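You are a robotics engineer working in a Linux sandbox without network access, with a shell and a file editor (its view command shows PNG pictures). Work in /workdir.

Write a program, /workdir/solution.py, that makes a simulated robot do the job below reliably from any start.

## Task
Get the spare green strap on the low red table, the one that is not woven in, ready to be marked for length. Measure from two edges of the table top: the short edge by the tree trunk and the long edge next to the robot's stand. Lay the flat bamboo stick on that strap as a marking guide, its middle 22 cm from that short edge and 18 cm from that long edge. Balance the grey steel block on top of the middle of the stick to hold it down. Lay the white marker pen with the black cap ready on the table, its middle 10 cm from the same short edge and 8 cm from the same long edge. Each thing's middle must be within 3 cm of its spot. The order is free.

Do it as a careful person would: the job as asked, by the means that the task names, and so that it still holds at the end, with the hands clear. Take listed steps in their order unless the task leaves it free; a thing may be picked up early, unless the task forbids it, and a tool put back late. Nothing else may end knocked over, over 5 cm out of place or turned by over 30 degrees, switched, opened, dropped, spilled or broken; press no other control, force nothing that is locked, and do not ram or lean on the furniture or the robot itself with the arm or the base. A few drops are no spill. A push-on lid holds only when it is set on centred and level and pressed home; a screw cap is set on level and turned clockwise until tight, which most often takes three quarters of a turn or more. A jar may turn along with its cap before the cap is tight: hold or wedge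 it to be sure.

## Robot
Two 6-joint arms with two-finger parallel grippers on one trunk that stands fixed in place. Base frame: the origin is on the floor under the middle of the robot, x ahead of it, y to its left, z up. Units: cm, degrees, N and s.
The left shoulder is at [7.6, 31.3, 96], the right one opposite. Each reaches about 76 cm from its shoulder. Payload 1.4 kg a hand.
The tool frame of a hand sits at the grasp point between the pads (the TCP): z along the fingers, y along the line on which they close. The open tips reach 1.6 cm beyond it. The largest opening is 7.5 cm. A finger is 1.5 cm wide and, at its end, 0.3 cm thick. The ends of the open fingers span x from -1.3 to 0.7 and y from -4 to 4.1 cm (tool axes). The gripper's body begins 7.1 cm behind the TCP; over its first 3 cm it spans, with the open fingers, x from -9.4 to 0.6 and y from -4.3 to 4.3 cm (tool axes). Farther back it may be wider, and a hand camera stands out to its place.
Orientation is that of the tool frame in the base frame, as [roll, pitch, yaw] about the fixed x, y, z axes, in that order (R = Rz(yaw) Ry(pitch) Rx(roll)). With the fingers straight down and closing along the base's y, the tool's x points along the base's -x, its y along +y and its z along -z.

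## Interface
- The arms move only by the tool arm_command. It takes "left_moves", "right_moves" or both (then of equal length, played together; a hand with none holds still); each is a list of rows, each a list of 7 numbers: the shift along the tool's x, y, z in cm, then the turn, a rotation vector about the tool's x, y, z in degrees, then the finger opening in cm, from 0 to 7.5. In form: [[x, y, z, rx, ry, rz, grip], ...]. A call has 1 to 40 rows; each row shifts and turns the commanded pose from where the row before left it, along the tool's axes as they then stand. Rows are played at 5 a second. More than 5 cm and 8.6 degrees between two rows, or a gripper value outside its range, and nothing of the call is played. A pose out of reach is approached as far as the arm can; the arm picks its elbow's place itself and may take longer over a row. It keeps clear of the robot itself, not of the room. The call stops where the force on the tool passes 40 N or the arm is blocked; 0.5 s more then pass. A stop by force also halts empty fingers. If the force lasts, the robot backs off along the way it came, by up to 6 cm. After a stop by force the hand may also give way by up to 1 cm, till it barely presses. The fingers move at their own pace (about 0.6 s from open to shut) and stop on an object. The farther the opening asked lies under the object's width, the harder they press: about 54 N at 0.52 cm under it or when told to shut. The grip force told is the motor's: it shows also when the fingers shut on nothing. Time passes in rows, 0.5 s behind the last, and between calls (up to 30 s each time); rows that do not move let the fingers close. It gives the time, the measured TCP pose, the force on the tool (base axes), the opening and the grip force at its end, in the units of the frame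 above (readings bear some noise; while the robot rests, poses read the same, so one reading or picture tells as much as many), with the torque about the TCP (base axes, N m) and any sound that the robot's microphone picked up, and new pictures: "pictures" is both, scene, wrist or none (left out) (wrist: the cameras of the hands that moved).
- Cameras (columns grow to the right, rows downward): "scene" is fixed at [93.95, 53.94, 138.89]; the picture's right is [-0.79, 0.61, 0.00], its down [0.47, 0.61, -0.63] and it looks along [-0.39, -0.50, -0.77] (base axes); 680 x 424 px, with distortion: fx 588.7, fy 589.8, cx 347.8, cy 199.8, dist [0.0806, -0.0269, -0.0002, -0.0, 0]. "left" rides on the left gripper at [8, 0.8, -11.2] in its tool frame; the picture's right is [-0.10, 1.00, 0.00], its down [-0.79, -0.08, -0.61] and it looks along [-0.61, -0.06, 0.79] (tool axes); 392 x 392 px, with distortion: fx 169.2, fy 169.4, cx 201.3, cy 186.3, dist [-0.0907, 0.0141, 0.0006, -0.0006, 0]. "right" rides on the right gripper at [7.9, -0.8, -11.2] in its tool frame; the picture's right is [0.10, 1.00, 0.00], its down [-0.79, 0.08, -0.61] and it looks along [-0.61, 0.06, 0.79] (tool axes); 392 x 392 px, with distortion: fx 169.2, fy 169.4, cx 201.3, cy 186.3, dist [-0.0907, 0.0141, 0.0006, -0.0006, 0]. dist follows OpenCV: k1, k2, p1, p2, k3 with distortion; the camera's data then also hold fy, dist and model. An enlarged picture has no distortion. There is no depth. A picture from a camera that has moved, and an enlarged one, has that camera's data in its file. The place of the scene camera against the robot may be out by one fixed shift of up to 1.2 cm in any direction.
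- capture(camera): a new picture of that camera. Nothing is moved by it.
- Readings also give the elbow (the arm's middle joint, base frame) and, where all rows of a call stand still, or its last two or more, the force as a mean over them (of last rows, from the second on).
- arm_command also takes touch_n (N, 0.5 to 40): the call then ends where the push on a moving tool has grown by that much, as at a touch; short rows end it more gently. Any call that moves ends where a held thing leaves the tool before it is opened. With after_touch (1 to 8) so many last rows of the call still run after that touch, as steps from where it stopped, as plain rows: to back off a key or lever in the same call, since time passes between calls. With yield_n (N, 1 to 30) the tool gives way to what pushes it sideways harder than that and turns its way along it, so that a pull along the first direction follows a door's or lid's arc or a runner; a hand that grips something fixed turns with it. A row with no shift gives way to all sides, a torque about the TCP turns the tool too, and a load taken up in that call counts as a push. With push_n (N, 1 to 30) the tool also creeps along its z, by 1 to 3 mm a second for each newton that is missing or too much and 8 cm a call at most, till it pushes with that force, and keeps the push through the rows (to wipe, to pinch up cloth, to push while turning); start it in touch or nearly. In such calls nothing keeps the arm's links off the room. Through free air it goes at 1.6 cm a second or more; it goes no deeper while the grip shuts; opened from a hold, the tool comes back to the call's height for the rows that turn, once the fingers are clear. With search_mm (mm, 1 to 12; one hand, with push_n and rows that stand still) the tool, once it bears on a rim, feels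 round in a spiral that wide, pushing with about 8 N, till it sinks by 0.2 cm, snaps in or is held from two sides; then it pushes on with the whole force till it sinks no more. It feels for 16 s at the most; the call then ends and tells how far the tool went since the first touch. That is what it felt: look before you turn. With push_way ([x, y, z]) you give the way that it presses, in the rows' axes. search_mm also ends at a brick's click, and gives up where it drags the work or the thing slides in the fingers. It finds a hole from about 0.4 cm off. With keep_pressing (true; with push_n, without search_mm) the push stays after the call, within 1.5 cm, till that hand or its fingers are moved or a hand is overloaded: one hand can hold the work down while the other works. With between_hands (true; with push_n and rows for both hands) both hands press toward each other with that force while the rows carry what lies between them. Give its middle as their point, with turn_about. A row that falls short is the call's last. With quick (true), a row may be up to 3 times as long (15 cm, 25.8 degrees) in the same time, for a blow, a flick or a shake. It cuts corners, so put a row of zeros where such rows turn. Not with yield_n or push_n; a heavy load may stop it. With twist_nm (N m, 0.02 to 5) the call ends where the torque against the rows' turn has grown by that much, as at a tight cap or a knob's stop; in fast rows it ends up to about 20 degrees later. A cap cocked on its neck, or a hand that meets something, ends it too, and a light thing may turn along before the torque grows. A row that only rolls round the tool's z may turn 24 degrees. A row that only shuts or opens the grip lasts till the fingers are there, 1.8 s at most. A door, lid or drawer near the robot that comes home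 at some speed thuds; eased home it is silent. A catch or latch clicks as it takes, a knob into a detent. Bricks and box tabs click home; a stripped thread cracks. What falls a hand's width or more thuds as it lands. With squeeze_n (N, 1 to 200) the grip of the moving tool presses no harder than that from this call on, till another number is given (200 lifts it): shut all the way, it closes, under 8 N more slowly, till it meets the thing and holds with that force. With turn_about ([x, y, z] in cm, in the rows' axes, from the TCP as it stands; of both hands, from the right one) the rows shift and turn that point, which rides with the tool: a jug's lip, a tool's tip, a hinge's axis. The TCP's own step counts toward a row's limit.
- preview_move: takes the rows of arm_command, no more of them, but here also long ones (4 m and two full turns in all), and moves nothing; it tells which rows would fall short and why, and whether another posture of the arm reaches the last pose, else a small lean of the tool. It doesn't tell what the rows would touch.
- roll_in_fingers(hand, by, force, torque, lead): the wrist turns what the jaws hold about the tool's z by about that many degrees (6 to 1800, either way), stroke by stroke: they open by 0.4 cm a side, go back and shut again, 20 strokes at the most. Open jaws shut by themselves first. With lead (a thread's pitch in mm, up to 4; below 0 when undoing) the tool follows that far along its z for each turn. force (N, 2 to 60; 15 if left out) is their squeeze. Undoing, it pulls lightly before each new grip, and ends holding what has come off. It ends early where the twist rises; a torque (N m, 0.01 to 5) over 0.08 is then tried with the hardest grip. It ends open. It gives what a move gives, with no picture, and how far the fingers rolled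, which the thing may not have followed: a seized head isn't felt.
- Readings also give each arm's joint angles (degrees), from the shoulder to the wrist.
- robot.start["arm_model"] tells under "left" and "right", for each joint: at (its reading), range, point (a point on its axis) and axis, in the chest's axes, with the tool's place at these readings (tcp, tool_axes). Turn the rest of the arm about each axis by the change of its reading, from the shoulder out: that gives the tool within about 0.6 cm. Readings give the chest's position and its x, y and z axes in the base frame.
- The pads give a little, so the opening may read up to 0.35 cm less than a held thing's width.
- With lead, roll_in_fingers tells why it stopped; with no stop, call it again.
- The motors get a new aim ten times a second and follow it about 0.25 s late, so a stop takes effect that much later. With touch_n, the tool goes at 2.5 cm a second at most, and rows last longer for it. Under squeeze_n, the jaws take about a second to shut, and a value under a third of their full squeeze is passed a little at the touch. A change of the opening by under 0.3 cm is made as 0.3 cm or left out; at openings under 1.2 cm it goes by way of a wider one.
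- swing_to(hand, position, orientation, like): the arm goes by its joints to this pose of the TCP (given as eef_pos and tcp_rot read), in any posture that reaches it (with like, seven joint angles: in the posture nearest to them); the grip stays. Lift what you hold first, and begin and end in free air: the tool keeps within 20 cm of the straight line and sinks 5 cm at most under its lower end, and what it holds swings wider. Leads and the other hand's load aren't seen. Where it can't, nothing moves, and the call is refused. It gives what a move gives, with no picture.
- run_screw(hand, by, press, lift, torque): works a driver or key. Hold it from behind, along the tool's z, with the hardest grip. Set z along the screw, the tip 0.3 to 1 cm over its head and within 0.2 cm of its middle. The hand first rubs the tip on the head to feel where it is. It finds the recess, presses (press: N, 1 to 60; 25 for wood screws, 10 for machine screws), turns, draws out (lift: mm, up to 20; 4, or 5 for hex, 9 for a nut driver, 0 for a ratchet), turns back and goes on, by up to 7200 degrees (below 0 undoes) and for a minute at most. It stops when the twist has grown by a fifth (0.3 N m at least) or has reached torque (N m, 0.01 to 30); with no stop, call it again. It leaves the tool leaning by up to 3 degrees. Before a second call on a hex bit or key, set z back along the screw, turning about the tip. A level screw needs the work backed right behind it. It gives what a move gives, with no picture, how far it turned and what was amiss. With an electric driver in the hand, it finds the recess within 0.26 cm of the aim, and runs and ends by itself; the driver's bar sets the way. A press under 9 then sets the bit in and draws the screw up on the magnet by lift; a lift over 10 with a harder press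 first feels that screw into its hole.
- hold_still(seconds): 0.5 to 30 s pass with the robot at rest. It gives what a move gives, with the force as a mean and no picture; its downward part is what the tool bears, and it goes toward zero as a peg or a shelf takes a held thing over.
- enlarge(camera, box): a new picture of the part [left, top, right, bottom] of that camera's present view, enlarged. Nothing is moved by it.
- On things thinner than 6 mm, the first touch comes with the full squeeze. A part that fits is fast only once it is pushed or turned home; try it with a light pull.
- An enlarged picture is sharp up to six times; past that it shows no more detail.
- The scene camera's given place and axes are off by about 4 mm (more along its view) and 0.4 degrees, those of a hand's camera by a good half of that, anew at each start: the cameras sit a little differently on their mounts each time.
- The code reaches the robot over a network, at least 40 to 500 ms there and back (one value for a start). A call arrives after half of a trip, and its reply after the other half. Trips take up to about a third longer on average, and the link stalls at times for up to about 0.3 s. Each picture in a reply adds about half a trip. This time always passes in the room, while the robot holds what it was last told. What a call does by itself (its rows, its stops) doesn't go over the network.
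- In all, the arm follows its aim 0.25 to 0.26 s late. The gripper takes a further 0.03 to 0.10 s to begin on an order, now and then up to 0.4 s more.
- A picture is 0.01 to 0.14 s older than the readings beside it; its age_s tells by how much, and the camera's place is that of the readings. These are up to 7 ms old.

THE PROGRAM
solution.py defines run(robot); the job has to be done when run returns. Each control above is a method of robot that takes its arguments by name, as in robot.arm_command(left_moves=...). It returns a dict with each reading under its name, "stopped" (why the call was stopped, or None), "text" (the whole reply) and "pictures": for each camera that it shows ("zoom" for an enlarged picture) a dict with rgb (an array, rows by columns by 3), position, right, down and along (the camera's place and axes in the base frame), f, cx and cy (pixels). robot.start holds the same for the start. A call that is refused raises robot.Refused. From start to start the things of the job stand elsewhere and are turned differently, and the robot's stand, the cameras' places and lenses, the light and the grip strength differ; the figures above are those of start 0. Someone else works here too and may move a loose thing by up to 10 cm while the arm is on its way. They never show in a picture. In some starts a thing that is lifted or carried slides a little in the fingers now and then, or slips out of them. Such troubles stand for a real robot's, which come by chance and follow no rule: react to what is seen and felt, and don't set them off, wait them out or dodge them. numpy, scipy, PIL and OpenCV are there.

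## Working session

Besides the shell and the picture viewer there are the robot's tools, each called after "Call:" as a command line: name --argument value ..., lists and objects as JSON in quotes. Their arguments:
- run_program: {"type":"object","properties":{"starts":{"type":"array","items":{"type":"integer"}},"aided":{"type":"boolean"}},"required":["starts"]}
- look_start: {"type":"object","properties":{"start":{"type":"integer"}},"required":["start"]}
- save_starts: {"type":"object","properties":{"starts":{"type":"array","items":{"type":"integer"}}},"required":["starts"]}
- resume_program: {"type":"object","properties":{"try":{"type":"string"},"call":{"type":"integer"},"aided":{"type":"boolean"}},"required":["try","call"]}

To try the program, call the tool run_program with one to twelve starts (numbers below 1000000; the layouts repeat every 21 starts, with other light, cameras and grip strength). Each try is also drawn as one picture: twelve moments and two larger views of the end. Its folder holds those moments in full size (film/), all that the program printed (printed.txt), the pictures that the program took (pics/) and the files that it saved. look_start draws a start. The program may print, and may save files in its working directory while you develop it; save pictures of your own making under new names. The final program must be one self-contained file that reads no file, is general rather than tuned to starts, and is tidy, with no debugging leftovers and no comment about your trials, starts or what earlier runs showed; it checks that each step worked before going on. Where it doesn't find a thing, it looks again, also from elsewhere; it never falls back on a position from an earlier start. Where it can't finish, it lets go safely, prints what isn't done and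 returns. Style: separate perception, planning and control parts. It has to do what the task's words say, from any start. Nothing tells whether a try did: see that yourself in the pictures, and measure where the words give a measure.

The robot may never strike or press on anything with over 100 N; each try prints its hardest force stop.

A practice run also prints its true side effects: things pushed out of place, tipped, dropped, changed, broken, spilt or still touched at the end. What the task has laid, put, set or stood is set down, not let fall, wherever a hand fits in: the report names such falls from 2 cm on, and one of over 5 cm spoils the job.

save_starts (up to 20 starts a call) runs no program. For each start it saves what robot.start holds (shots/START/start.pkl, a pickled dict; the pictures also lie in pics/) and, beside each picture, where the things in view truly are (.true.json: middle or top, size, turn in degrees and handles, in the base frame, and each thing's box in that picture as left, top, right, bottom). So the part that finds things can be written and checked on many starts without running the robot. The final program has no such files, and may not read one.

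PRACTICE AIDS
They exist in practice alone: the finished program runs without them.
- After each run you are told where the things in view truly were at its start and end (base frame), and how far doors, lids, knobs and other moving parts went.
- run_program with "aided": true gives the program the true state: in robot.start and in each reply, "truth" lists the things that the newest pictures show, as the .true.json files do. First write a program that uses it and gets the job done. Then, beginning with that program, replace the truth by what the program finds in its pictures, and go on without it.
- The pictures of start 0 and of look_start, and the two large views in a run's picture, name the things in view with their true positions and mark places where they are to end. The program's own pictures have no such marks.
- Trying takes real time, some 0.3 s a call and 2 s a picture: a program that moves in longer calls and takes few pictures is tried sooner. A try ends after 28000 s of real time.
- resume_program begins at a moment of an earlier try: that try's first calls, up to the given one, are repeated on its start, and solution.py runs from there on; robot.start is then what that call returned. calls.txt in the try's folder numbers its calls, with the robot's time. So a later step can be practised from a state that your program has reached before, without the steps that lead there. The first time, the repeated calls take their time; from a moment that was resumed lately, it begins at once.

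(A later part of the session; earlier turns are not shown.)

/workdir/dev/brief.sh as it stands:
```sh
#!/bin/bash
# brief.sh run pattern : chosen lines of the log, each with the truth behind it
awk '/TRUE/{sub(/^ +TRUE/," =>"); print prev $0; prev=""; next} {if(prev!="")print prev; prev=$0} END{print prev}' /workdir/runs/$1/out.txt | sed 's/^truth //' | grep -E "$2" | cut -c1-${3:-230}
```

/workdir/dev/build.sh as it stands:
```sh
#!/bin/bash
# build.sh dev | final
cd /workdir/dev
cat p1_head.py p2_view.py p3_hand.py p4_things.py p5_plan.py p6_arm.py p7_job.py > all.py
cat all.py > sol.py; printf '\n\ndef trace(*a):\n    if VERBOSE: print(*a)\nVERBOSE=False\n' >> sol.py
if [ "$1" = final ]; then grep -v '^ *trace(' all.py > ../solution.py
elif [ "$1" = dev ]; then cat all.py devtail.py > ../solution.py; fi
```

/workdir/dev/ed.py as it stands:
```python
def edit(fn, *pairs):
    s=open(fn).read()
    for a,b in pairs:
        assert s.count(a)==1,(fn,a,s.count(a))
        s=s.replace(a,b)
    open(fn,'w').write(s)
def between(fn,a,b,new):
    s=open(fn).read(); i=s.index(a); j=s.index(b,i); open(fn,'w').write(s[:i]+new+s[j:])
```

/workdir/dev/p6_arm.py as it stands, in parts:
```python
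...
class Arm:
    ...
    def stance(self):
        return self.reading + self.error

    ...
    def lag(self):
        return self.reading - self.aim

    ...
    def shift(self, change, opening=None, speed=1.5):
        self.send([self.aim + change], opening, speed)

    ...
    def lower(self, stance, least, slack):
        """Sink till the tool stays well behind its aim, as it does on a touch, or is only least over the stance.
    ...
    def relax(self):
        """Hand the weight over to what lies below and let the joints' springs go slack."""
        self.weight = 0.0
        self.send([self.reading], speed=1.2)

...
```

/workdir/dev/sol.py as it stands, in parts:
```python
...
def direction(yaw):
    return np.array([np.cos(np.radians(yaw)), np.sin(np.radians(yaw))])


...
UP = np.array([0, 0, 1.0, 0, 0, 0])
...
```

Call:
run_program --starts '[7,9,10]' --aided true

```text
start 7: the program ran to its end; ended at 274 s after 187 calls; force stops 0; side effects: none; picture: runs/012_start7/film.png
truly, at the start (base frame, cm): bamboo packing stick middle [46.6, 12.0, 52.3], turned 180.0 degrees; red table top top [50.0, -10.0, 52.0], turned 88.0 degrees; steel weight middle [33.9, -2.2, 53.3], turned 90.0 degrees; marker pen middle [44.4, -34.4, 52.9], turned 90.0 degrees; second long strap on the red table middle [53.7, -20.8, 52.1], its own corners [[29.4, -25.6, 52.1], [78.4, -19.1, 52.3], [73.7, -17.9, 52.1], [45.7, -20.5, 52.1]], 100% lying open; fourth long strap on the red table middle [56.1, -16.6, 52.1], its own corners [[32.5, -18.4, 52.1], [79.8, -16.4, 51.9], [79.8, -14.9, 51.9], [32.4, -16.9, 52.1]], 100% lying open; far cross strap on the red table middle [56.8, -23.8, 52.2], its own corners [[58.4, -36.5, 52.0], [57.4, -13.7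, 52.2], [54.2, 3.0, 52.2], [55.7, -50.6, 52.7]], 100% lying open; first long strap on the red table middle [57.6, -22.0, 52.1], its own corners [[34.7, -25.3, 52.0], [80.7, -20.3, 51.5], [80.6, -18.8, 51.5], [34.5, -23.8, 52.0]], 100% lying open; low table middle [50.0, -10.0, 26.0], turned 88.0 degrees; third long strap on the red table middle [59.2, -18.4, 52.6], its own corners [[37.4, -20.6, 52.7], [81.2, -18.8, 52.8], [71.5, -17.0, 52.8], [44.3, -18.3, 52.7]], 100% lying open; middle cross strap on the red table middle [59.8, -20.7, 52.1], its own corners [[60.9, -40.3, 52.1], [59.8, -1.1, 52.3], [58.4, -1.1, 52.3], [59.4, -40.3, 52.1]], 100% lying open; spare strap on the red table middle [44.5, -0.3, 52.1], its own corners [[31.2, -5.7, 52.0], [55.9, 2.6, 52.0], [68.4, 9.6, 52.3], [19.5, -6.7, 52.5]], 100% lying open; near cross strap on the red table middle [63.0, -17.9, 52.3], its own corners [[65.5, -36.7, 52.1], [62.1, 1.7, 52.2], [59.2, 8.2, 54.1], [64.1, -44.5, 52.9]], 100% lying open
truly, at the end (base frame, cm): bamboo packing stick middle [46.3, 0.2, 52.4], turned -161.0 degrees; red table top top [50.0, -10.0, 52.0], turned 88.0 degrees; steel weight middle [46.6, 0.2, 54.0], turned 19.0 degrees; marker pen middle [37.6, 13.7, 52.9], turned -122.0 degrees; spare strap on the red table middle [44.6, -0.2, 52.1], its own corners [[31.3, -5.6, 52.0], [56.1, 2.6, 52.0], [68.6, 9.5, 52.3], [19.6, -6.5, 52.4]], 100% lying open; second long strap on the red table middle [53.7, -20.8, 52.1], its own corners [[29.4, -25.6, 52.1], [78.4, -19.1, 52.3], [73.7, -17.9, 52.1], [45.7, -20.5, 52.1]], 100% lying open; far cross strap on the red table middle [56.8, -23.8, 52.2], its own corners [[58.4, -36.5, 52.0], [57.4, -13.7, 52.2], [54.4, 3.0, 52.1], [55.7, -50.6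, 52.7]], 100% lying open; fourth long strap on the red table middle [56.1, -16.6, 52.1], its own corners [[32.5, -18.4, 52.1], [79.8, -16.4, 51.9], [79.8, -14.9, 51.9], [32.5, -16.9, 52.1]], 100% lying open; first long strap on the red table middle [57.6, -22.0, 52.1], its own corners [[34.7, -25.3, 52.0], [80.7, -20.3, 51.5], [80.6, -18.8, 51.5], [34.5, -23.8, 52.0]], 100% lying open; third long strap on the red table middle [59.2, -18.4, 52.6], its own corners [[37.4, -20.6, 52.7], [81.2, -18.8, 52.8], [71.5, -17.0, 52.8], [44.3, -18.3, 52.7]], 100% lying open; low table middle [50.0, -10.0, 26.0], turned 88.0 degrees; middle cross strap on the red table middle [59.8, -20.7, 52.1], its own corners [[60.9, -40.3, 52.1], [59.8, -1.1, 52.3], [58.4, -1.1, 52.3], [59.4, -40.3, 52.1]], 100% lying open; near cross strap on the red table middle [63.0, -17.9, 52.3], its own corners [[65.5, -36.7, 52.1], [62.1, 1.7, 52.2], [59.2, 8.2, 54.1], [64.1, -44.5, 52.9]], 100% lying open
Done: the stick lies on the spare strap, the block is balanced on it and the pen lies ready.

start 9: the program ran to its end; ended at 266 s after 190 calls; force stops 0; side effects: none; picture: runs/012_start9/film.png
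truly, at the start (base frame, cm): bamboo packing stick middle [41.5, 15.2, 52.3], turned 180.0 degrees; red table top top [50.0, -10.0, 52.0], turned 88.0 degrees; steel weight middle [36.7, 3.8, 53.3], turned 90.0 degrees; marker pen middle [34.5, -32.6, 52.9], turned 90.0 degrees; spare strap on the red table middle [44.5, -0.3, 52.1], its own corners [[31.2, -5.7, 52.0], [55.9, 2.6, 52.1], [68.4, 9.6, 52.3], [19.5, -6.7, 52.4]], 100% lying open; second long strap on the red table middle [53.7, -20.8, 52.1], its own corners [[29.4, -25.6, 52.1], [78.4, -19.1, 52.3], [73.7, -17.9, 52.1], [45.7, -20.5, 52.1]], 100% lying open; fourth long strap on the red table middle [56.1, -16.6, 52.1], its own corners [[32.5, -18.4, 52.1], [79.8, -16.4, 51.9], [79.8, -14.9, 51.9], [32.4, -16.9, 52.1]], 100% lying open; low table middle [50.0, -10.0, 26.0], turned 88.0 degrees; third long strap on the red table middle [59.2, -18.4, 52.6], its own corners [[37.4, -20.6, 52.7], [81.2, -18.8, 52.8], [71.5, -17.0, 52.8], [44.3, -18.3, 52.7]], 100% lying open; first long strap on the red table middle [57.6, -22.0, 52.1], its own corners [[34.7, -25.3, 52.0], [80.7, -20.3, 51.5], [80.6, -18.8, 51.5], [34.5, -23.8, 52.0]], 100% lying open; far cross strap on the red table middle [56.8, -23.8, 52.2], its own corners [[58.4, -36.5, 52.0], [57.4, -13.7, 52.2], [54.2, 3.0, 52.2], [55.7, -50.6, 52.7]], 100% lying open; middle cross strap on the red table middle [59.8, -20.7, 52.1], its own corners [[60.9, -40.3, 52.1], [59.8, -1.1, 52.3], [58.4, -1.1, 52.3], [59.4, -40.3, 52.1]], 100% lying open; near cross strap on the red table middle [63.0, -17.9, 52.3], its own corners [[65.5, -36.7, 52.1], [62.1, 1.7, 52.2], [59.2, 8.2, 54.1], [64.1, -44.5, 52.9]], 100% lying open
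truly, at the end (base frame, cm): bamboo packing stick middle [46.8, 0.1, 52.4], turned -161.0 degrees; red table top top [50.0, -10.0, 52.0], turned 88.0 degrees; steel weight middle [46.9, 0.2, 54.0], turned 19.0 degrees; marker pen middle [37.0, 13.0, 52.9], turned -122.0 degrees; spare strap on the red table middle [44.8, -0.1, 52.1], its own corners [[31.5, -5.4, 52.0], [56.3, 2.7, 52.0], [68.8, 9.6, 52.3], [19.7, -6.3, 52.4]], 100% lying open; second long strap on the red table middle [53.7, -20.7, 52.1], its own corners [[29.5, -25.2, 52.1], [78.4, -19.2, 52.2], [73.8, -18.0, 52.1], [45.8, -20.3, 52.1]], 100% lying open; far cross strap on the red table middle [56.9, -23.7, 52.2], its own corners [[58.3, -36.4, 52.0], [57.6, -13.6, 52.3], [54.7, 3.2, 52.1], [55.3, -50.4, 52.7]], 100% lying open; fourth long strap on the red table middle [56.3, -16.4, 52.1], its own corners [[32.6, -18.1, 52.1], [79.9, -16.5, 51.9], [79.9, -15.0, 51.9], [32.6, -16.6, 52.1]], 100% lying open; first long strap on the red table middle [57.7, -21.8, 52.1], its own corners [[34.7, -24.9, 52.0], [80.8, -20.4, 51.5], [80.7, -18.9, 51.5], [34.6, -23.4, 52.0]], 100% lying open; low table middle [50.0, -10.0, 26.0], turned 88.0 degrees; third long strap on the red table middle [59.3, -18.3, 52.6], its own corners [[37.5, -20.2, 52.7], [81.3, -19.0, 52.8], [71.6, -17.1, 52.8], [44.4, -18.1, 52.7]], 100% lying open; middle cross strap on the red table middle [59.9, -20.6, 52.2], its own corners [[60.7, -40.3, 52.1], [60.1, -1.0, 52.3], [58.6, -1.0, 52.3], [59.2, -40.2, 52.1]], 100% lying open; near cross strap on the red table middle [63.1, -17.8, 52.3], its own corners [[65.4, -36.6, 52.1], [62.4, 1.8, 52.2], [59.7, 8.3, 54.1], [63.9, -44.4, 52.9]], 100% lying open
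Done: the stick lies on the spare strap, the block is balanced on it and the pen lies ready.

start 10: the program ran to its end; ended at 364 s after 231 calls; force stops 0; side effects: none; picture: runs/012_start10/film.png
truly, at the start (base frame, cm): bamboo packing stick middle [59.8, 3.6, 52.3], turned -180.0 degrees; red table top top [55.0, -20.0, 52.0], turned 88.0 degrees; steel weight middle [43.4, -7.9, 53.3], turned 90.0 degrees; marker pen middle [35.6, -38.1, 52.9], turned 90.0 degrees; spare strap on the red table middle [49.5, -10.3, 52.1], its own corners [[36.2, -15.7, 52.0], [60.9, -7.4, 52.1], [73.4, -0.4, 52.3], [24.5, -16.7, 52.4]], 100% lying open; low table middle [55.0, -20.0, 26.0], turned 88.0 degrees; second long strap on the red table middle [58.7, -30.8, 52.1], its own corners [[34.4, -35.6, 52.0], [83.4, -29.1, 52.3], [78.7, -27.9, 52.1], [50.7, -30.5, 52.1]], 100% lying open; fourth long strap on the red table middle [61.1, -26.6, 52.1], its own corners [[37.5, -28.4, 52.1], [84.8, -26.4, 51.9], [84.8, -24.9, 51.9], [37.4, -26.9, 52.1]], 100% lying open; third long strap on the red table middle [64.2, -28.4, 52.6], its own corners [[42.4, -30.6, 52.7], [86.2, -28.8, 52.8], [76.5, -27.0, 52.8], [49.3, -28.3, 52.7]], 100% lying open; first long strap on the red table middle [62.6, -32.0, 52.1], its own corners [[39.7, -35.3, 52.0], [85.7, -30.3, 51.5], [85.6, -28.8, 51.5], [39.5, -33.8, 52.0]], 100% lying open; far cross strap on the red table middle [61.8, -33.8, 52.2], its own corners [[63.4, -46.5, 52.0], [62.4, -23.7, 52.2], [59.2, -7.0, 52.2], [60.7, -60.6, 52.7]], 100% lying open; middle cross strap on the red table middle [64.8, -30.7, 52.1], its own corners [[65.9, -50.3, 52.1], [64.8, -11.1, 52.3], [63.4, -11.1, 52.3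], [64.4, -50.3, 52.1]], 100% lying open; near cross strap on the red table middle [68.0, -27.9, 52.3], its own corners [[70.5, -46.7, 52.1], [67.1, -8.3, 52.2], [64.2, -1.8, 54.1], [69.1, -54.5, 52.9]], 100% lying open
truly, at the end (base frame, cm): bamboo packing stick middle [51.2, -10.7, 52.4], turned -162.0 degrees; red table top top [55.0, -20.0, 52.0], turned 88.0 degrees; steel weight middle [51.8, -10.4, 54.0], turned 20.0 degrees; marker pen middle [42.1, 2.4, 52.9], turned -121.0 degrees; spare strap on the red table middle [49.6, -10.1, 52.1], its own corners [[36.3, -15.6, 52.0], [61.0, -7.3, 52.0], [73.5, -0.3, 52.3], [24.5, -16.5, 52.4]], 100% lying open; second long strap on the red table middle [58.7, -30.8, 52.1], its own corners [[34.4, -35.6, 52.1], [83.3, -29.1, 52.3], [78.7, -27.9, 52.1], [50.7, -30.5, 52.1]], 100% lying open; far cross strap on the red table middle [61.9, -33.8, 52.2], its own corners [[63.4, -46.5, 52.0], [62.4, -23.7, 52.2], [59.4, -7.0, 52.1], [60.7, -60.6, 52.7]], 100% lying open; fourth long strap on the red table middle [61.1, -26.6, 52.1], its own corners [[37.5, -28.5, 52.1], [84.8, -26.4, 51.9], [84.8, -24.9, 51.9], [37.4, -27.0, 52.1]], 100% lying open; first long strap on the red table middle [62.6, -32.0, 52.1], its own corners [[39.7, -35.3, 52.0], [85.7, -30.3, 51.5], [85.6, -28.8, 51.5], [39.5, -33.8, 52.0]], 100% lying open; low table middle [55.0, -20.0, 26.0], turned 88.0 degrees; third long strap on the red table middle [64.2, -28.4, 52.6], its own corners [[42.4, -30.6, 52.7], [86.2, -28.8, 52.8], [76.5, -27.0, 52.8], [49.3, -28.3, 52.7]], 100% lying open; middle cross strap on the red table middle [64.8, -30.7, 52.1], its own corners [[65.9, -50.3, 52.1], [64.8, -11.1, 52.3], [63.3, -11.1, 52.3], [64.4, -50.3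, 52.1]], 100% lying open; near cross strap on the red table middle [68.0, -27.9, 52.3], its own corners [[70.5, -46.7, 52.1], [67.1, -8.3, 52.2], [64.2, -1.8, 54.1], [69.1, -54.5, 52.9]], 100% lying open
Done: the stick lies on the spare strap, the block is balanced on it and the pen lies ready.
```

```bash
cd /workdir/dev; for r in 012_start7 012_start9 012_start10; do echo == $r; ./brief.sh $r '^(move|miss|down|interrupted)' 400 | awk '/^move/{printf "\n%s %s: ",$2,substr($3,1,5); next} /^miss/{printf " miss %s;",$2; next} {print}' | grep -v '^$' | sed -E 's/ strap\(.*\)//; s/ y-?[0-9.]+//g' | awk '{if($2=="pen(-"||$2~/^pen/) {sub(/ s\(.*\) b\([^)]*\)/,"")} else {sub(/ p\([^)]*\)/,"")} print}' | cut -c1-170; done; python t_rel.py 012
```

```text
== 012_start7
right block: down block(-9.38,-1.72 f-0.07) block(-10.00,-2.00 f0.00) => s(-4.2,21.9 f-0.05 t0) b(-9.1,-2.0 f-0.05 t0)
 miss 0.00;
left stick: down stick(-4.12,9.74 f0.30) stick(-4.09,9.73 f0.10) => s(-4.3,9.8 f0.45 t0) b(-9.1,-2.0 f-0.05 t0)
 miss 0.00;
right block: down block(-3.98,10.06 f0.44) block(-4.27,9.74 f0.80) => s(-4.1,10.1 f0.05 t1) b(-3.7,10.1 f0.75 t0)
 miss 0.02;
right pen(-: down pen(-13.23,22.68 f0.28) pen(-14.00,21.50 f0.00) => p(-13.2,23.3 f-0.00 t1)
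 miss 0.00;
== 012_start9
right block: down block(-9.55,-1.77 f-0.35) block(-10.00,-2.00 f0.00) => s(-9.4,24.9 f-0.05 t0) b(-9.4,-1.7 f-0.05 t0)
 miss 0.00;
left stick: down stick(-4.10,9.55 f0.29) stick(-3.98,9.45 f0.10) => s(-4.0,9.6 f0.35 t0) b(-9.4,-1.7 f-0.05 t0)
 miss 0.00;
right block: down block(-3.60,9.86 f0.33) block(-4.02,9.38 f0.80) => s(-3.6,10.0 f0.05 t0) b(-3.5,10.2 f0.75 t0)
 miss 0.16;
right pen(-: down pen(-13.45,22.39 f-0.39) pen(-14.00,21.50 f0.00) => p(-13.7,22.5 f-0.00 t14)
 miss 0.00;
== 012_start10
right block: down block(-11.28,-1.80 f-0.39) block(-12.00,-2.00 f0.00) => s(4.0,23.8 f-0.05 t0) b(-10.8,-1.9 f-0.05 t0)
 miss 0.00;
left stick: down stick(-7.91,16.15 f0.32) stick(-8.00,16.00 f0.00) => s(-7.6,16.4 f0.15 t0) b(-10.8,-1.9 f-0.05 t0)
 miss 0.00;
right stick: down stick(-4.63,9.06 f-0.01) stick(-3.98,9.45 f0.10) => s(-4.5,9.1 f0.15 t0) b(-10.8,-1.9 f-0.05 t0)
 miss 0.00;
right block: down block(-3.81,9.57 f0.96) block(-4.55,9.23 f0.80) => s(-4.1,9.2 f0.05 t0) b(-3.5,9.6 f0.75 t0)
 miss -0.09;
right pen(-: down pen(-13.56,21.85 f0.07) pen(-14.00,21.50 f0.00) => p(-13.7,21.9 f-0.00 t2)
 miss 0.00;
012_start10 err strap -0.07 err stick -0.24 | stick-strap true -0.31 est -0.49 
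012_start10 err strap -0.13 err stick -0.29 | stick-strap true -0.43 est -0.59 block-stick 0.07 block-strap -0.37 t1
012_start7 err strap 0.32 err stick -0.24 | stick-strap true 0.39 est -0.18 
012_start7 err strap -0.06 err stick -0.23 | stick-strap true 0.56 est 0.39 block-stick -0.11 block-strap 0.46 t1
012_start9 err strap 0.08 err stick -0.32 | stick-strap true 0.12 est -0.28 
012_start9 err strap -0.01 err stick -0.24 | stick-strap true 0.26 est 0.03 block-stick 0.06 block-strap 0.32 t0
[0.05 0.35 0.05] 0.152926151773682
[ 0.01 -0.27  0.11 -0.17] [0.12 0.04 0.38 0.36]
```

```bash
cd /workdir/dev; seq_() { tac ../runs/$1/out.txt | awk -v p="^truth down $2" '$0~p&&!d{f=1} f{print} f&&/^truth held/{exit}' | tac | sed -E 's/ strap\(.*//; s/ +/ /g; s/ w[0-9.]+ F.*//' | cut -c1-130; }; seq_ 012_start9 block; seq_ 012_start7 block; seq_ 012_start7 pen; seq_ 012_start9 pen
```

```text
truth held block(-4.20,9.44 y21.6 f1.76) 0.99 block(-4.27,9.44 y21.7 f1.84)
 TRUE s(-4.0,9.6 y-159 f0.15 t0) b(-4.1,9.7 y22 f2.05 t1) p(-14.7,-23.1 y92 f-0.00 t0)
support stick(-3.98,9.29 y21.1 f0.10) 1.00
 send r [-4.25 9.4 4.15 21.51 20.31 -0.17] lag [0.14 0.45 0.82 0.38 0.4 0.44]
 send r [-4.32 9.28 3.95 21.48 20.11 -0.27] lag [0.02 0.47 0.97 0.34 0.2 0.35]
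 send r [-4.44 9.08 3.47 21.34 19.91 -0.36] lag [-0.12 0.32 0.84 0.21 -0. 0.25]
 send r [-4.44 9.11 3.08 21.37 19.91 -0.27] lag [-0.09 0.27 0.8 0.24 -0. 0.35]
 send r [-4.21 9.3 2.97 21.41 20.31 -0.17] lag [0.14 0.46 1.04 0.28 0.4 0.44]
 send r [-3.96 9.47 2.92 21.35 20.71 -0.08] lag [0.39 0.63 1.34 0.21 0.8 0.53]
 send r [-3.79 9.64 2.92 21.38 20.91 0.01] lag [0.57 0.8 1.69 0.25 1. 0.63]
 send r [-3.97 9.66 2.8 21.45 20.61 0.2 ] lag [-0.18 0.01 -0.12 0.06 -0.3 0.19]
truth down block(-3.60,9.86 y21.3 f0.33) block(-4.02,9.38 y21.1 f0.80)
truth held block(-4.55,9.65 y21.8 f1.69) 0.98 block(-4.65,9.62 y21.8 f1.77)
 TRUE s(-4.3,9.8 y-159 f0.15 t0) b(-4.4,9.8 y22 f1.95 t1) p(-4.7,-24.6 y92 f-0.00 t0)
support stick(-4.27,9.73 y20.6 f0.10) 1.00
 send r [-4.31 10.15 4.63 21.13 20.36 -0.08] lag [0.22 0.57 0.74 0.52 0.7 0.41]
 send r [-4.29 9.99 4.4 21.03 20.26 -0.08] lag [0.19 0.54 0.86 0.42 0.6 0.41]
 send r [-4.44 9.84 3.93 21.09 19.96 -0.17] lag [0.05 0.36 0.74 0.48 0.3 0.31]
 send r [-4.48 9.87 3.58 21.09 19.96 -0.17] lag [0.05 0.3 0.74 0.48 0.3 0.31]
 send r [-4.34 10.03 3.55 21.09 20.16 -0.17] lag [0.19 0.45 1.06 0.48 0.5 0.31]
 send r [-4.17 10.12 3.52 20.99 20.16 -0.17] lag [0.36 0.54 1.38 0.38 0.5 0.31]
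 send r [-4.03 10.23 3.49 21.03 20.26 -0.08] lag [0.5 0.65 1.7 0.42 0.6 0.41]
 send r [-4.25 10.24 3.36 21.15 19.96 0.02] lag [-0.22 0.01 -0.13 0.13 -0.3 0.1 ]
truth down block(-3.98,10.06 y21.1 f0.44) block(-4.27,9.74 y20.6 f0.80)
truth held pen(-14.10,21.01 y60.0 f1.30) 0.98 pen(-13.96,21.23 y60.0 f1.08)
 TRUE s(-4.1,10.1 y-159 f0.05 t1) b(-3.8,10.1 y21 f0.75 t1) p(-14.0,21.5 y-120 f1.10 t2)
 send r [-13.87 21.72 2.7 59.9 25.21 -0.36] lag [ 0.47 0.16 0.39 -0.13 0.6 -0.55]
 send r [-13.98 21.72 2.32 59.9 25.21 -0.36] lag [ 0.47 0.09 0.36 -0.13 0.6 -0.55]
 send r [-13.98 21.82 2.12 60. 25.31 -0.36] lag [ 0.5 0.18 0.51 -0.03 0.7 -0.55]
 send r [-13.75 22.14 2.01 60. 25.91 -0.36] lag [ 0.72 0.5 0.75 -0.03 1.3 -0.56]
 send r [-13.67 22.42 1.95 60. 26.31 -0.36] lag [ 0.82 0.77 1.04 -0.02 1.7 -0.56]
 send r [-13.51 22.61 1.89 59.9 26.51 -0.36] lag [ 0.95 0.98 1.33 -0.12 1.9 -0.56]
 send r [-13.33 22.78 2.02 59.86 26.71 -0.46] lag [ 0.18 0.17 0.13 -0.04 0.2 -0.09]
truth down pen(-13.23,22.68 y59.9 f0.28) pen(-14.00,21.50 y60.0 f0.00)
truth held pen(-14.02,21.41 y59.5 f0.85) 1.00 pen(-14.01,21.31 y59.6 f1.06)
 TRUE s(-3.6,10.0 y-159 f0.05 t0) b(-3.5,10.1 y21 f0.75 t0) p(-14.1,21.4 y-120 f1.30 t15)
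 send r [-13.99 21.3 3.29 60.06 24.64 0.06] lag [ 0.16 0.06 0.4 -0.29 0.2 -0.38]
 send r [-13.89 21.32 2.94 59.96 24.74 0.06] lag [ 0.18 0.14 0.4 -0.39 0.3 -0.38]
 send r [-13.93 21.2 2.54 59.96 24.54 0.06] lag [ 0.11 0.03 0.35 -0.39 0.1 -0.38]
 send r [-13.86 21.37 2.25 59.96 24.74 0.06] lag [ 0.18 0.21 0.41 -0.39 0.3 -0.38]
 send r [-13.82 21.5 2.14 60.02 24.84 -0.03] lag [ 0.22 0.34 0.65 -0.33 0.4 -0.47]
 send r [-13.64 21.72 2.1 60.02 25.34 -0.04] lag [ 0.4 0.55 0.96 -0.33 0.9 -0.47]
 send r [-13.47 22.02 2.05 59.98 25.64 -0.13] lag [ 0.57 0.86 1.26 -0.37 1.2 -0.56]
 send r [-13.39 22.08 2.08 59.94 26.04 -0.22] lag [ 0.09 0.05 0.03 -0.04 0.4 -0.09]
truth down pen(-13.45,22.39 y59.7 f-0.39) pen(-14.00,21.50 y60.0 f0.00)
```

```bash
cd /workdir/dev; python - <<'E'
from ed import *
between('p6_arm.py','    def lower(self','    def relax(self','''    def lower(self, stance, least, slack):
        """Sink till the tool is only least over the stance, or falls behind its aim, as it does on a touch.

        On the way the tool is drawn in line with the stance, and sinks more slowly while it is off by over slack."""
        left = np.r_[direction(stance[3] + 90), 0, 0, 0, 0]
        height, free_lag = self.stance[2] - stance[2], self.lag[2]
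        for _ in range(30):
            if height < least or self.lag[2] > min(free_lag + 0.2, 1.1 + 0.06 * self.weight):
                return
            off = (stance - self.stance) @ left if height > 0.15 else 0.0
            step = min(0.33 if abs(off) < slack else 0.15, height - least + 0.1)
            self.shift(off * left - step * UP)
            before, height = height, self.stance[2] - stance[2]
            if height > 0.2 or height < before - step / 2:
                free_lag = self.lag[2]

''')
E
./build.sh dev
```

```text
(no output)
```

Call:
run_program --starts '[53,54,57,58]'

```text
start 53: the program ran to its end; ended at 263 s after 151 calls; force stops 0; side effects: none; picture: runs/013_start53/film.png
truly, at the start (base frame, cm): bamboo packing stick middle [62.7, 14.0, 52.3], turned -180.0 degrees; red table top top [55.0, -10.0, 52.0], turned 88.0 degrees; steel weight middle [47.3, -4.8, 53.3], turned 90.0 degrees; marker pen middle [40.4, -31.6, 52.9], turned 90.0 degrees; spare strap on the red table middle [49.5, -0.3, 52.1], its own corners [[36.2, -5.7, 52.0], [60.9, 2.6, 52.1], [73.4, 9.6, 52.3], [24.5, -6.7, 52.4]], 100% lying open; second long strap on the red table middle [58.7, -20.8, 52.1], its own corners [[34.4, -25.6, 52.1], [83.4, -19.1, 52.3], [78.7, -17.9, 52.1], [50.7, -20.5, 52.1]], 100% lying open; low table middle [55.0, -10.0, 26.0], turned 88.0 degrees; fourth long strap on the red table middle [61.1, -16.5, 52.1], its own corners [[37.5, -18.4, 52.1], [84.8, -16.3, 51.9], [84.8, -14.8, 51.9], [37.5, -16.9, 52.1]], 100% lying open; far cross strap on the red table middle [61.8, -23.8, 52.2], its own corners [[63.4, -36.5, 52.0], [62.4, -13.7, 52.2], [59.2, 3.0, 52.2], [60.7, -50.5, 52.7]], 100%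 lying open; first long strap on the red table middle [62.6, -21.9, 52.1], its own corners [[39.7, -25.3, 52.0], [85.7, -20.3, 51.5], [85.6, -18.8, 51.5], [39.6, -23.8, 52.0]], 100% lying open; third long strap on the red table middle [64.2, -18.3, 52.6], its own corners [[42.4, -20.6, 52.7], [86.2, -18.8, 52.8], [76.5, -17.0, 52.8], [49.3, -18.3, 52.7]], 100% lying open; middle cross strap on the red table middle [64.8, -20.7, 52.1], its own corners [[65.9, -40.3, 52.1], [64.8, -1.0, 52.3], [63.4, -1.1, 52.3], [64.4, -40.3, 52.1]], 100% lying open; near cross strap on the red table middle [68.0, -17.9, 52.3], its own corners [[70.5, -36.6, 52.1], [67.1, 1.7, 52.2], [64.2, 8.2, 54.1], [69.1, -44.4, 52.9]], 100% lying open
truly, at the end (base frame, cm): bamboo packing stick middle [51.0, -0.6, 52.4], turned -163.0 degrees; red table top top [55.0, -10.0, 52.0], turned 88.0 degrees; steel weight middle [50.9, -0.5, 54.0], turned 19.0 degrees; marker pen middle [42.3, 11.6, 52.9], turned -121.0 degrees; spare strap on the red table middle [49.7, -0.2, 52.1], its own corners [[36.3, -5.5, 52.0], [61.1, 2.5, 52.0], [73.7, 9.4, 52.3], [24.5, -6.3, 52.4]], 100% lying open; second long strap on the red table middle [58.7, -20.9, 52.1], its own corners [[34.4, -25.6, 52.1], [83.4, -19.2, 52.2], [78.7, -18.0, 52.1], [50.7, -20.5, 52.1]], 100% lying open; far cross strap on the red table middle [61.9, -23.9, 52.2], its own corners [[63.4, -36.5, 52.0], [62.5, -13.7, 52.2], [59.5, 2.9, 52.2], [60.6, -50.6, 52.7]], 100% lying open; fourth long strap on the red table middle [61.2, -16.6, 52.1], its own corners [[37.6, -18.4, 52.1], [84.9, -16.5, 51.9], [84.8, -15.0, 51.9], [37.5, -16.9, 52.1]], 100% lying open; first long strap on the red table middle [62.7, -22.0, 52.1], its own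 corners [[39.7, -25.2, 52.0], [85.7, -20.4, 51.5], [85.6, -18.9, 51.5], [39.6, -23.7, 52.0]], 100% lying open; third long strap on the red table middle [64.3, -18.4, 52.6], its own corners [[42.4, -20.6, 52.7], [86.2, -19.0, 52.8], [76.6, -17.1, 52.8], [49.3, -18.3, 52.6]], 100% lying open; low table middle [55.0, -10.0, 26.0], turned 88.0 degrees; middle cross strap on the red table middle [64.8, -20.8, 52.1], its own corners [[65.9, -40.4, 52.1], [64.9, -1.1, 52.3], [63.4, -1.2, 52.3], [64.4, -40.4, 52.1]], 100% lying open; near cross strap on the red table middle [68.0, -18.0, 52.3], its own corners [[70.5, -36.7, 52.1], [67.1, 1.6, 52.2], [64.3, 8.1, 54.1], [69.1, -44.6, 52.9]], 100% lying open
Done: the stick lies on the spare strap, the block is balanced on it and the pen lies ready.

start 54: the program ran to its end; ended at 260 s after 158 calls; force stops 1, the hardest at 40 N; side effects: none; picture: runs/013_start54/film.png
truly, at the start (base frame, cm): bamboo packing stick middle [51.4, 10.2, 52.3], turned -180.0 degrees; red table top top [55.0, -15.0, 52.0], turned 88.0 degrees; steel weight middle [38.8, 8.3, 53.2], turned 90.0 degrees; marker pen middle [42.2, -36.6, 52.9], turned 90.0 degrees; spare strap on the red table middle [49.5, -5.3, 52.1], its own corners [[36.2, -10.7, 52.0], [60.9, -2.4, 52.0], [73.4, 4.6, 52.3], [24.5, -11.7, 52.4]], 100% lying open; low table middle [55.0, -15.0, 26.0], turned 88.0 degrees; second long strap on the red table middle [58.7, -25.8, 52.1], its own corners [[34.4, -30.6, 52.1], [83.4, -24.1, 52.3], [78.7, -22.9, 52.1], [50.7, -25.5, 52.1]], 100% lying open; fourth long strap on the red table middle [61.1, -21.6, 52.1], its own corners [[37.5, -23.4, 52.1], [84.8, -21.4, 51.9], [84.8, -19.9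, 51.9], [37.4, -21.9, 52.1]], 100% lying open; third long strap on the red table middle [64.2, -23.4, 52.6], its own corners [[42.4, -25.6, 52.7], [86.2, -23.8, 52.8], [76.5, -22.0, 52.8], [49.3, -23.3, 52.7]], 100% lying open; first long strap on the red table middle [62.6, -27.0, 52.1], its own corners [[39.7, -30.3, 52.0], [85.7, -25.3, 51.5], [85.6, -23.8, 51.5], [39.5, -28.8, 52.0]], 100% lying open; far cross strap on the red table middle [61.8, -28.8, 52.2], its own corners [[63.4, -41.5, 52.0], [62.4, -18.7, 52.2], [59.2, -2.0, 52.2], [60.7, -55.6, 52.7]], 100% lying open; middle cross strap on the red table middle [64.8, -25.7, 52.1], its own corners [[65.9, -45.3, 52.1], [64.8, -6.1, 52.3], [63.4, -6.1, 52.3], [64.4, -45.3, 52.1]], 100% lying open; near cross strap on the red table middle [68.0, -22.9, 52.3], its own corners [[70.5, -41.7, 52.1], [67.1, -3.3, 52.2], [64.2, 3.2, 54.1], [69.1, -49.5, 52.9]], 100% lying open
truly, at the end (base frame, cm): bamboo packing stick middle [51.0, -5.4, 52.4], turned -160.0 degrees; red table top top [55.0, -15.0, 52.0], turned 88.0 degrees; steel weight middle [51.5, -5.1, 54.0], turned 20.0 degrees; marker pen middle [42.2, 7.4, 52.9], turned -121.0 degrees; spare strap on the red table middle [49.3, -5.4, 52.1], its own corners [[36.0, -10.9, 52.0], [60.7, -2.5, 52.0], [73.2, 4.6, 52.3], [24.3, -11.8, 52.4]], 100% lying open; second long strap on the red table middle [58.7, -25.8, 52.1], its own corners [[34.4, -30.6, 52.1], [83.4, -24.1, 52.3], [78.7, -22.9, 52.1], [50.7, -25.5, 52.1]], 100% lying open; far cross strap on the red table middle [61.8, -28.8, 52.2], its own corners [[63.4, -41.5, 52.0], [62.4, -18.7, 52.2], [59.1, -2.1, 52.1], [60.7, -55.6, 52.7]], 100% lying open; fourth long strap on the red table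 middle [61.1, -21.6, 52.1], its own corners [[37.5, -23.5, 52.1], [84.8, -21.4, 51.9], [84.8, -19.9, 51.9], [37.4, -22.0, 52.1]], 100% lying open; first long strap on the red table middle [62.6, -27.0, 52.1], its own corners [[39.7, -30.3, 52.0], [85.7, -25.3, 51.5], [85.6, -23.8, 51.5], [39.5, -28.8, 52.0]], 100% lying open; low table middle [55.0, -15.0, 26.0], turned 88.0 degrees; third long strap on the red table middle [64.2, -23.4, 52.6], its own corners [[42.4, -25.6, 52.7], [86.2, -23.8, 52.8], [76.5, -22.0, 52.8], [49.3, -23.3, 52.7]], 100% lying open; middle cross strap on the red table middle [64.8, -25.7, 52.2], its own corners [[65.9, -45.3, 52.1], [64.8, -6.1, 52.3], [63.3, -6.1, 52.3], [64.4, -45.3, 52.1]], 100% lying open; near cross strap on the red table middle [68.0, -22.9, 52.3], its own corners [[70.5, -41.7, 52.1], [67.1, -3.3, 52.2], [64.2, 3.2, 54.1], [69.1, -49.5, 52.9]], 100% lying open
Looking again: stopped in row 1 (right hand): the force on the tool passed its limit at 40 N (the readings are from after the stop); the commanded pose is now the measured one
Done: the stick lies on the spare strap, the block is balanced on it and the pen lies ready.

start 57: the program ran to its end; ended at 260 s after 154 calls; force stops 0; side effects: none; picture: runs/013_start57/film.png
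truly, at the start (base frame, cm): bamboo packing stick middle [61.0, 4.7, 52.3], turned -180.0 degrees; red table top top [55.0, -20.0, 52.0], turned 88.0 degrees; steel weight middle [39.3, -0.4, 53.2], turned 90.0 degrees; marker pen middle [44.2, -39.0, 53.0], turned 90.0 degrees; spare strap on the red table middle [49.5, -10.3, 52.1], its own corners [[36.2, -15.7, 52.0], [60.9, -7.4, 52.0], [73.4, -0.4, 52.3], [24.5, -16.7, 52.4]], 100% lying open; low table middle [55.0, -20.0, 26.0], turned 88.0 degrees; second long strap on the red table middle [58.7, -30.8, 52.1], its own corners [[34.4, -35.6, 52.2], [83.4, -29.1, 52.3], [78.7, -27.9, 52.1], [50.7, -30.5, 52.1]], 100% lying open; fourth long strap on the red table middle [61.1, -26.6, 52.1], its own corners [[37.5, -28.4, 52.1], [84.8, -26.4, 51.9], [84.8, -24.9, 51.9], [37.4, -26.9, 52.1]], 100% lying open; first long strap on the red table middle [62.6, -32.0, 52.1], its own corners [[39.7, -35.3, 52.0], [85.7, -30.3, 51.5], [85.6, -28.8, 51.5], [39.5, -33.8, 52.0]], 100% lying open; far cross strap on the red table middle [61.8, -33.8, 52.2], its own corners [[63.4, -46.5, 52.0], [62.4, -23.7, 52.2], [59.2, -7.0, 52.2], [60.7, -60.6, 52.7]], 100% lying open; third long strap on the red table middle [64.2, -28.4, 52.6], its own corners [[42.4, -30.6, 52.7], [86.2, -28.8, 52.8], [76.5, -27.0, 52.8], [49.3, -28.3, 52.7]], 100% lying open; middle cross strap on the red table middle [64.8, -30.7, 52.1], its own corners [[65.9, -50.3, 52.1], [64.8, -11.1, 52.3], [63.4, -11.1, 52.3], [64.4, -50.3, 52.1]], 100% lying open; near cross strap on the red table middle [68.0, -27.9, 52.3], its own corners [[70.5, -46.7, 52.1], [67.1, -8.3, 52.2], [64.2, -1.8, 54.1], [69.1, -54.5, 52.9]], 100% lying open
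truly, at the end (base frame, cm): bamboo packing stick middle [50.8, -10.6, 52.4], turned 19.0 degrees; red table top top [55.0, -20.0, 52.0], turned 88.0 degrees; steel weight middle [51.2, -10.2, 54.0], turned 18.0 degrees; marker pen middle [42.1, 2.3, 52.9], turned 59.0 degrees; spare strap on the red table middle [49.7, -10.2, 52.1], its own corners [[36.4, -15.7, 52.0], [61.1, -7.4, 52.0], [73.6, -0.4, 52.3], [24.6, -16.6, 52.4]], 100% lying open; second long strap on the red table middle [58.7, -30.8, 52.1], its own corners [[34.4, -35.6, 52.1], [83.4, -29.1, 52.3], [78.7, -27.9, 52.1], [50.7, -30.5, 52.1]], 100% lying open; far cross strap on the red table middle [61.8, -33.8, 52.2], its own corners [[63.4, -46.5, 52.0], [62.4, -23.7, 52.2], [59.3, -7.0, 52.2], [60.7, -60.6, 52.7]], 100% lying open; fourth long strap on the red table middle [61.1, -26.6, 52.1], its own corners [[37.5, -28.4, 52.1], [84.8, -26.4, 51.9], [84.8, -24.9, 51.9], [37.5, -26.9, 52.1]], 100% lying open; first long strap on the red table middle [62.6, -32.0, 52.1], its own corners [[39.7, -35.3, 52.0], [85.7, -30.3, 51.5], [85.6, -28.8, 51.5], [39.5, -33.8, 52.0]], 100% lying open; low table middle [55.0, -20.0, 26.0], turned 88.0 degrees; third long strap on the red table middle [64.2, -28.4, 52.6], its own corners [[42.4, -30.6, 52.7], [86.2, -28.8, 52.8], [76.5, -27.0, 52.8], [49.3, -28.3, 52.6]], 100% lying open; middle cross strap on the red table middle [64.8, -30.7, 52.1], its own corners [[65.9, -50.3, 52.1], [64.9, -11.1, 52.3], [63.4, -11.1, 52.3], [64.4, -50.3, 52.1]], 100% lying open; near cross strap on the red table middle [68.0, -27.9, 52.3], its own corners [[70.5, -46.7, 52.1], [67.1, -8.3, 52.2], [64.3, -1.8, 54.1], [69.1, -54.5, 52.9]], 100% lying open
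Done: the stick lies on the spare strap, the block is balanced on it and the pen lies ready.

start 58: the program ran to its end; ended at 399 s after 270 calls; force stops 0; side effects: none; picture: runs/013_start58/film.png
truly, at the start (base frame, cm): bamboo packing stick middle [55.8, 13.6, 52.3], turned 180.0 degrees; red table top top [50.0, -15.0, 52.0], turned 88.0 degrees; steel weight middle [36.8, -2.3, 53.3], turned 90.0 degrees; marker pen middle [32.2, -40.3, 52.9], turned 90.0 degrees; spare strap on the red table middle [44.5, -5.3, 52.1], its own corners [[31.2, -10.7, 52.1], [55.9, -2.4, 52.1], [68.4, 4.6, 52.3], [19.5, -11.7, 52.4]], 100% lying open; second long strap on the red table middle [53.7, -25.8, 52.1], its own corners [[29.4, -30.6, 52.1], [78.4, -24.1, 52.3], [73.7, -22.9, 52.1], [45.7, -25.5, 52.1]], 100% lying open; low table middle [50.0, -15.0, 26.0], turned 88.0 degrees; fourth long strap on the red table middle [56.1, -21.6, 52.1], its own corners [[32.5, -23.4, 52.1], [79.8, -21.4, 51.9], [79.8, -19.9, 51.9], [32.4, -21.9, 52.1]], 100% lying open; far cross strap on the red table middle [56.8, -28.8, 52.2], its own corners [[58.4, -41.5, 52.0], [57.4, -18.7, 52.2], [54.2, -2.0, 52.2], [55.7, -55.6, 52.7]], 100% lying open; first long strap on the red table middle [57.6, -27.0, 52.1], its own corners [[34.7, -30.3, 52.0], [80.7, -25.3, 51.5], [80.6, -23.8, 51.5], [34.5, -28.8, 52.0]], 100% lying open; third long strap on the red table middle [59.2, -23.4, 52.6], its own corners [[37.4, -25.6, 52.7], [81.2, -23.8, 52.8], [71.5, -22.0, 52.8], [44.3, -23.3, 52.7]], 100% lying open; middle cross strap on the red table middle [59.8, -25.7, 52.1], its own corners [[60.9, -45.3, 52.1], [59.8, -6.1, 52.3], [58.4, -6.1, 52.3],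 [59.4, -45.3, 52.1]], 100% lying open; near cross strap on the red table middle [63.0, -22.9, 52.3], its own corners [[65.5, -41.7, 52.1], [62.1, -3.3, 52.2], [59.2, 3.2, 54.1], [64.1, -49.5, 52.9]], 100% lying open
truly, at the end (base frame, cm): bamboo packing stick middle [46.4, -5.3, 52.4], turned -165.0 degrees; red table top top [50.0, -15.0, 52.0], turned 88.0 degrees; steel weight middle [46.4, -5.3, 54.0], turned 15.0 degrees; marker pen middle [37.0, 7.4, 52.9], turned -123.0 degrees; spare strap on the red table middle [44.6, -5.6, 52.2], its own corners [[31.0, -10.4, 52.3], [56.1, -3.3, 52.0], [69.0, 3.1, 52.3], [19.3, -10.8, 53.0]], 100% lying open; second long strap on the red table middle [53.7, -25.8, 52.1], its own corners [[29.4, -30.6, 52.1], [78.4, -24.1, 52.3], [73.7, -22.9, 52.1], [45.7, -25.5, 52.1]], 100% lying open; far cross strap on the red table middle [56.8, -28.8, 52.2], its own corners [[58.4, -41.5, 52.0], [57.4, -18.7, 52.2], [54.2, -2.0, 52.1], [55.7, -55.6, 52.7]], 100% lying open; fourth long strap on the red table middle [56.1, -21.6, 52.1], its own corners [[32.5, -23.4, 52.1], [79.8, -21.4, 51.9], [79.8, -19.9, 51.9], [32.4, -21.9, 52.1]], 100% lying open; first long strap on the red table middle [57.6, -27.0, 52.1], its own corners [[34.7, -30.3, 52.0], [80.7, -25.3, 51.5], [80.6, -23.8, 51.5], [34.5, -28.8, 52.0]], 100% lying open; low table middle [50.0, -15.0, 26.0], turned 88.0 degrees; third long strap on the red table middle [59.2, -23.4, 52.6], its own corners [[37.4, -25.6, 52.7], [81.2, -23.8, 52.8], [71.5, -22.0, 52.8], [44.3, -23.3, 52.7]], 100% lying open; middle cross strap on the red table middle [59.8, -25.7, 52.1], its own corners [[60.9, -45.3, 52.1], [59.8, -6.1, 52.3], [58.4, -6.1, 52.3], [59.4, -45.3, 52.1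]], 100% lying open; near cross strap on the red table middle [63.0, -22.9, 52.3], its own corners [[65.5, -41.7, 52.1], [62.1, -3.3, 52.2], [59.2, 3.2, 54.1], [64.1, -49.5, 52.9]], 100% lying open
Done: the stick lies on the spare strap, the block is balanced on it and the pen lies ready.
```

```bash
cd /workdir/dev; ls ../runs/013_start54 | head; grep -B14 -A8 "STOP" ../runs/013_start54/out.txt | sed -E 's/ +/ /g' | cut -c1-160; echo; ./brief.sh 013_start58 '^(\[|move|miss|interrupted|down)' 400 | sed -E 's/ f-?0\.00//g' | cut -c1-170
```

```text
calls.txt
film
film.png
log.pkl
out.txt
pics
printed.txt
solution.py
match block(-17.20,22.50 y90.0 f0.00) 1.00
match stick(-8.00,14.50 y30.0 f0.00) 0.97
match pen(-12.80,-21.90 y90.0 f0.00) 0.78
strap 0.78 21.50 0.05
[53s] layout stick(-7.84,14.52 y30.2 f0.00) block(-17.21,22.48 y91.7 f0.00) pen(-12.58,-21.09 y91.9 f0.00) strap(-4.02,9.55 y21.5 f0.00) ['stick', 'block', 'pen
move right stick(-7.84,14.52 y30.2 f0.00) h30 o0.0 t25 l0 -> stick(-4.02,9.55 y21.5 f0.10) h22 o0.0 t25 l0 cost 0.1
 send l [-25.81 49.74 25.34 -0.2 9.92 0.12] lag [ 0.21 -0.01 -0.26 -0.2 -0.08 0.12] w7.50 F[ 3. 0. -2.]
 send r [-8.02 14.34 7.77 29.93 24.95 0.17] lag [ 0.07 -0.04 0.6 -0.23 -0.05 0.17] w7.50 F[-6. -5. 4.]
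 look#9 r q0.90 err [-1.46 -1.87 0.13 -0.97 -0.77 0.7 ]
again 0.96 [stick(-7.94,14.57 y30.3 f0.00) 1.00] [stick(-7.94,14.57 y30.3 f0.00) 1.00]
 send r [-8.33 14.51 3.47 30.82 24.83 0.16] lag [-0.07 0.05 0.51 0.31 -0.22 0.33] w4.99 F[-5. -3. 5.]
 look#10 r q0.95 err [-1.76 -1.94 0.33 -0.52 -1.44 0.55]
again 0.94 [stick(-8.23,14.51 y30.7 f0.00) 1.00] [stick(-8.23,14.51 y30.7 f0.00) 1.00]
 send r [-8.43 14.46 2.61 30.76 25.36 -0.16] lag [-0.02 0.14 0.56 0.37 0.14 0.16] w4.99 F[-2. -1. 5.]
 send r [-8.2 14.44 2.19 30.61 25.46 -0.07] lag [0.26 0.23 1.09 0.27 0.6 0.09] w4.99 F[1. 1. 1.] STOP stopped in row 1 (right hand): the force on the tool passe
 send r [-8.61 14.13 3.22 30.61 25.06 -0.07] lag [-0.41 -0.32 -0.97 0. -0.4 -0. ] w4.99 F[ 3. 2. -4.]
 send r [-8.47 14.3 12.26 30.81 25.16 -0.07] lag [-0.26 -0.14 -0.93 0.2 -0.3 -0. ] w4.99 F[ 6. 4. -4.]
truth risen
interrupted stopped in row 1 (right hand): the force on the tool passed its limit at 40 N (the readings are from after the stop); the commanded pose is now the 
 send r [-15.03 -15.3 22.61 -0.25 9.66 -0.33] lag [-0.03 -0.3 -0.39 -0.25 -0.34 -0.33] w7.50 F[ 6. 1. -4.]
 send r [-15.15 -15.19 22.6 -0.05 9.46 -0.33] lag [-0.15 -0.19 -0.4 -0.05 -0.54 -0.33] w7.50 F[ 1. -0. -2.] SHORT RESTATED
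 send l [-14.85 19.2 23.02 -0.3 10.12 -0.37] lag [ 0.15 0.2 0.02 -0.3 0.12 -0.37] w7.50 F[-7. 6. 2.]
 look#11 l q0.95 err [-0.68 -0.14 0.29 0.65 -0.94 2.41]

[5s] layout stick(5.34,28.47 y2.2) block(-13.62,11.65 y92.3) pen(-17.21,-25.88 y91.0) strap(-3.95,9.36 y21.0) ['stick', 'block', 'pen']
move right block(-13.62,11.65 y92.3) h92 o0.0 t20 l0 -> block(-10.00,-2.00 y0.0) h0 o0.0 t20 l0 cost 4.3
down block(-10.06,-1.98 y0.1 f-0.32) block(-10.00,-2.00 y0.0)
miss 0.00
[65s] layout stick(5.48,28.48 y1.3) block(-10.25,-2.06 y0.7) pen(-17.28,-26.00 y91.3) strap(-3.95,9.36 y21.5) ['stick', 'block', 'pen']
move left stick(5.48,28.48 y1.3) h1 o-1.5 t30 l0 -> stick(-3.95,9.36 y21.5 f0.10) h22 o-1.5 t30 l0 cost 2.8
down stick(-4.48,10.03 y21.9 f0.48) stick(-3.95,9.36 y21.5 f0.10)
miss 0.00
[108s] layout stick(-4.89,9.75 y20.5 f0.10) block(-10.15,-1.87 y0.8) pen(-17.23,-25.87 y91.3) strap(-4.08,9.71 y21.0) ['block', 'pen']
move right block(-10.15,-1.87 y0.8) h1 o0.0 t20 l0 -> block(-4.84,9.63 y20.5 f0.80) h20 o0.0 t20 l0 cost 0.0
down block(-4.55,10.09 y20.7 f0.39) block(-4.70,9.85 y20.4 f0.80)
miss -0.03
[161s] layout stick(-5.17,10.71 y20.4) block(-4.72,10.61 y21.1 f0.70) pen(-17.21,-26.03 y91.4) strap(-4.03,9.59 y20.0) ['stick', 'block', 'pen']
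move right block(-4.72,10.61 y21.1 f0.70) h21 o0.0 t20 l0 -> block(-10.00,18.00 y15.0) h15 o0.0 t20 l0 cost 11.0
down block(-9.93,18.07 y15.0 f0.09) block(-10.00,18.00 y15.0)
miss 0.00
[214s] layout stick(-4.94,10.67 y19.8) block(-9.21,18.11 y15.5) pen(-17.24,-26.07 y91.3) strap(-3.99,9.48 y18.5) ['stick', 'block', 'pen']
move right stick(-4.94,10.67 y19.8) h20 o0.0 t15 l0 -> stick(-3.99,9.48 y18.5 f0.10) h18 o0.0 t15 l0 cost 0.3
down stick(-4.03,9.41 y18.3 f0.36) stick(-3.99,9.48 y18.5 f0.10)
miss 0.00
[261s] layout stick(-3.60,8.92 y17.5 f0.10) block(-9.16,18.07 y15.5) pen(-17.21,-26.06 y91.1) strap(-3.85,9.05 y18.5) ['block', 'pen']
move right block(-9.16,18.07 y15.5) h16 o0.0 t20 l0 -> block(-3.62,9.00 y17.5 f0.80) h18 o0.0 t20 l0 cost 0.0
down block(-4.34,8.42 y17.7 f0.26) block(-3.67,9.16 y17.5 f0.80)
miss -0.53
down block(-4.11,9.19 y17.5 f0.34) block(-3.66,9.24 y17.5 f0.80)
miss 0.10
[334s] layout stick(-3.78,8.84 y17.6 f0.10) block(-3.77,9.09 y17.7 f0.80) pen(-17.17,-26.07 y91.2) strap(-3.82,8.95 y18.5) ['pen']
move right pen(-17.17,-26.07 y91.2) h-89 o0.0 t20 l0 -> pen(-14.00,21.50 y60.0) h60 o0.0 t20 l0 cost 0.2
down pen(-13.39,22.04 y60.0 f0.17) pen(-14.00,21.50 y60.0)
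miss 0.00
[398s] layout stick(-3.81,8.83 y17.7 f0.10) block(-3.73,9.08 y17.7 f0.80) pen(-13.52,21.43 y239.0) strap(-3.82,8.95 y18.5) []
```

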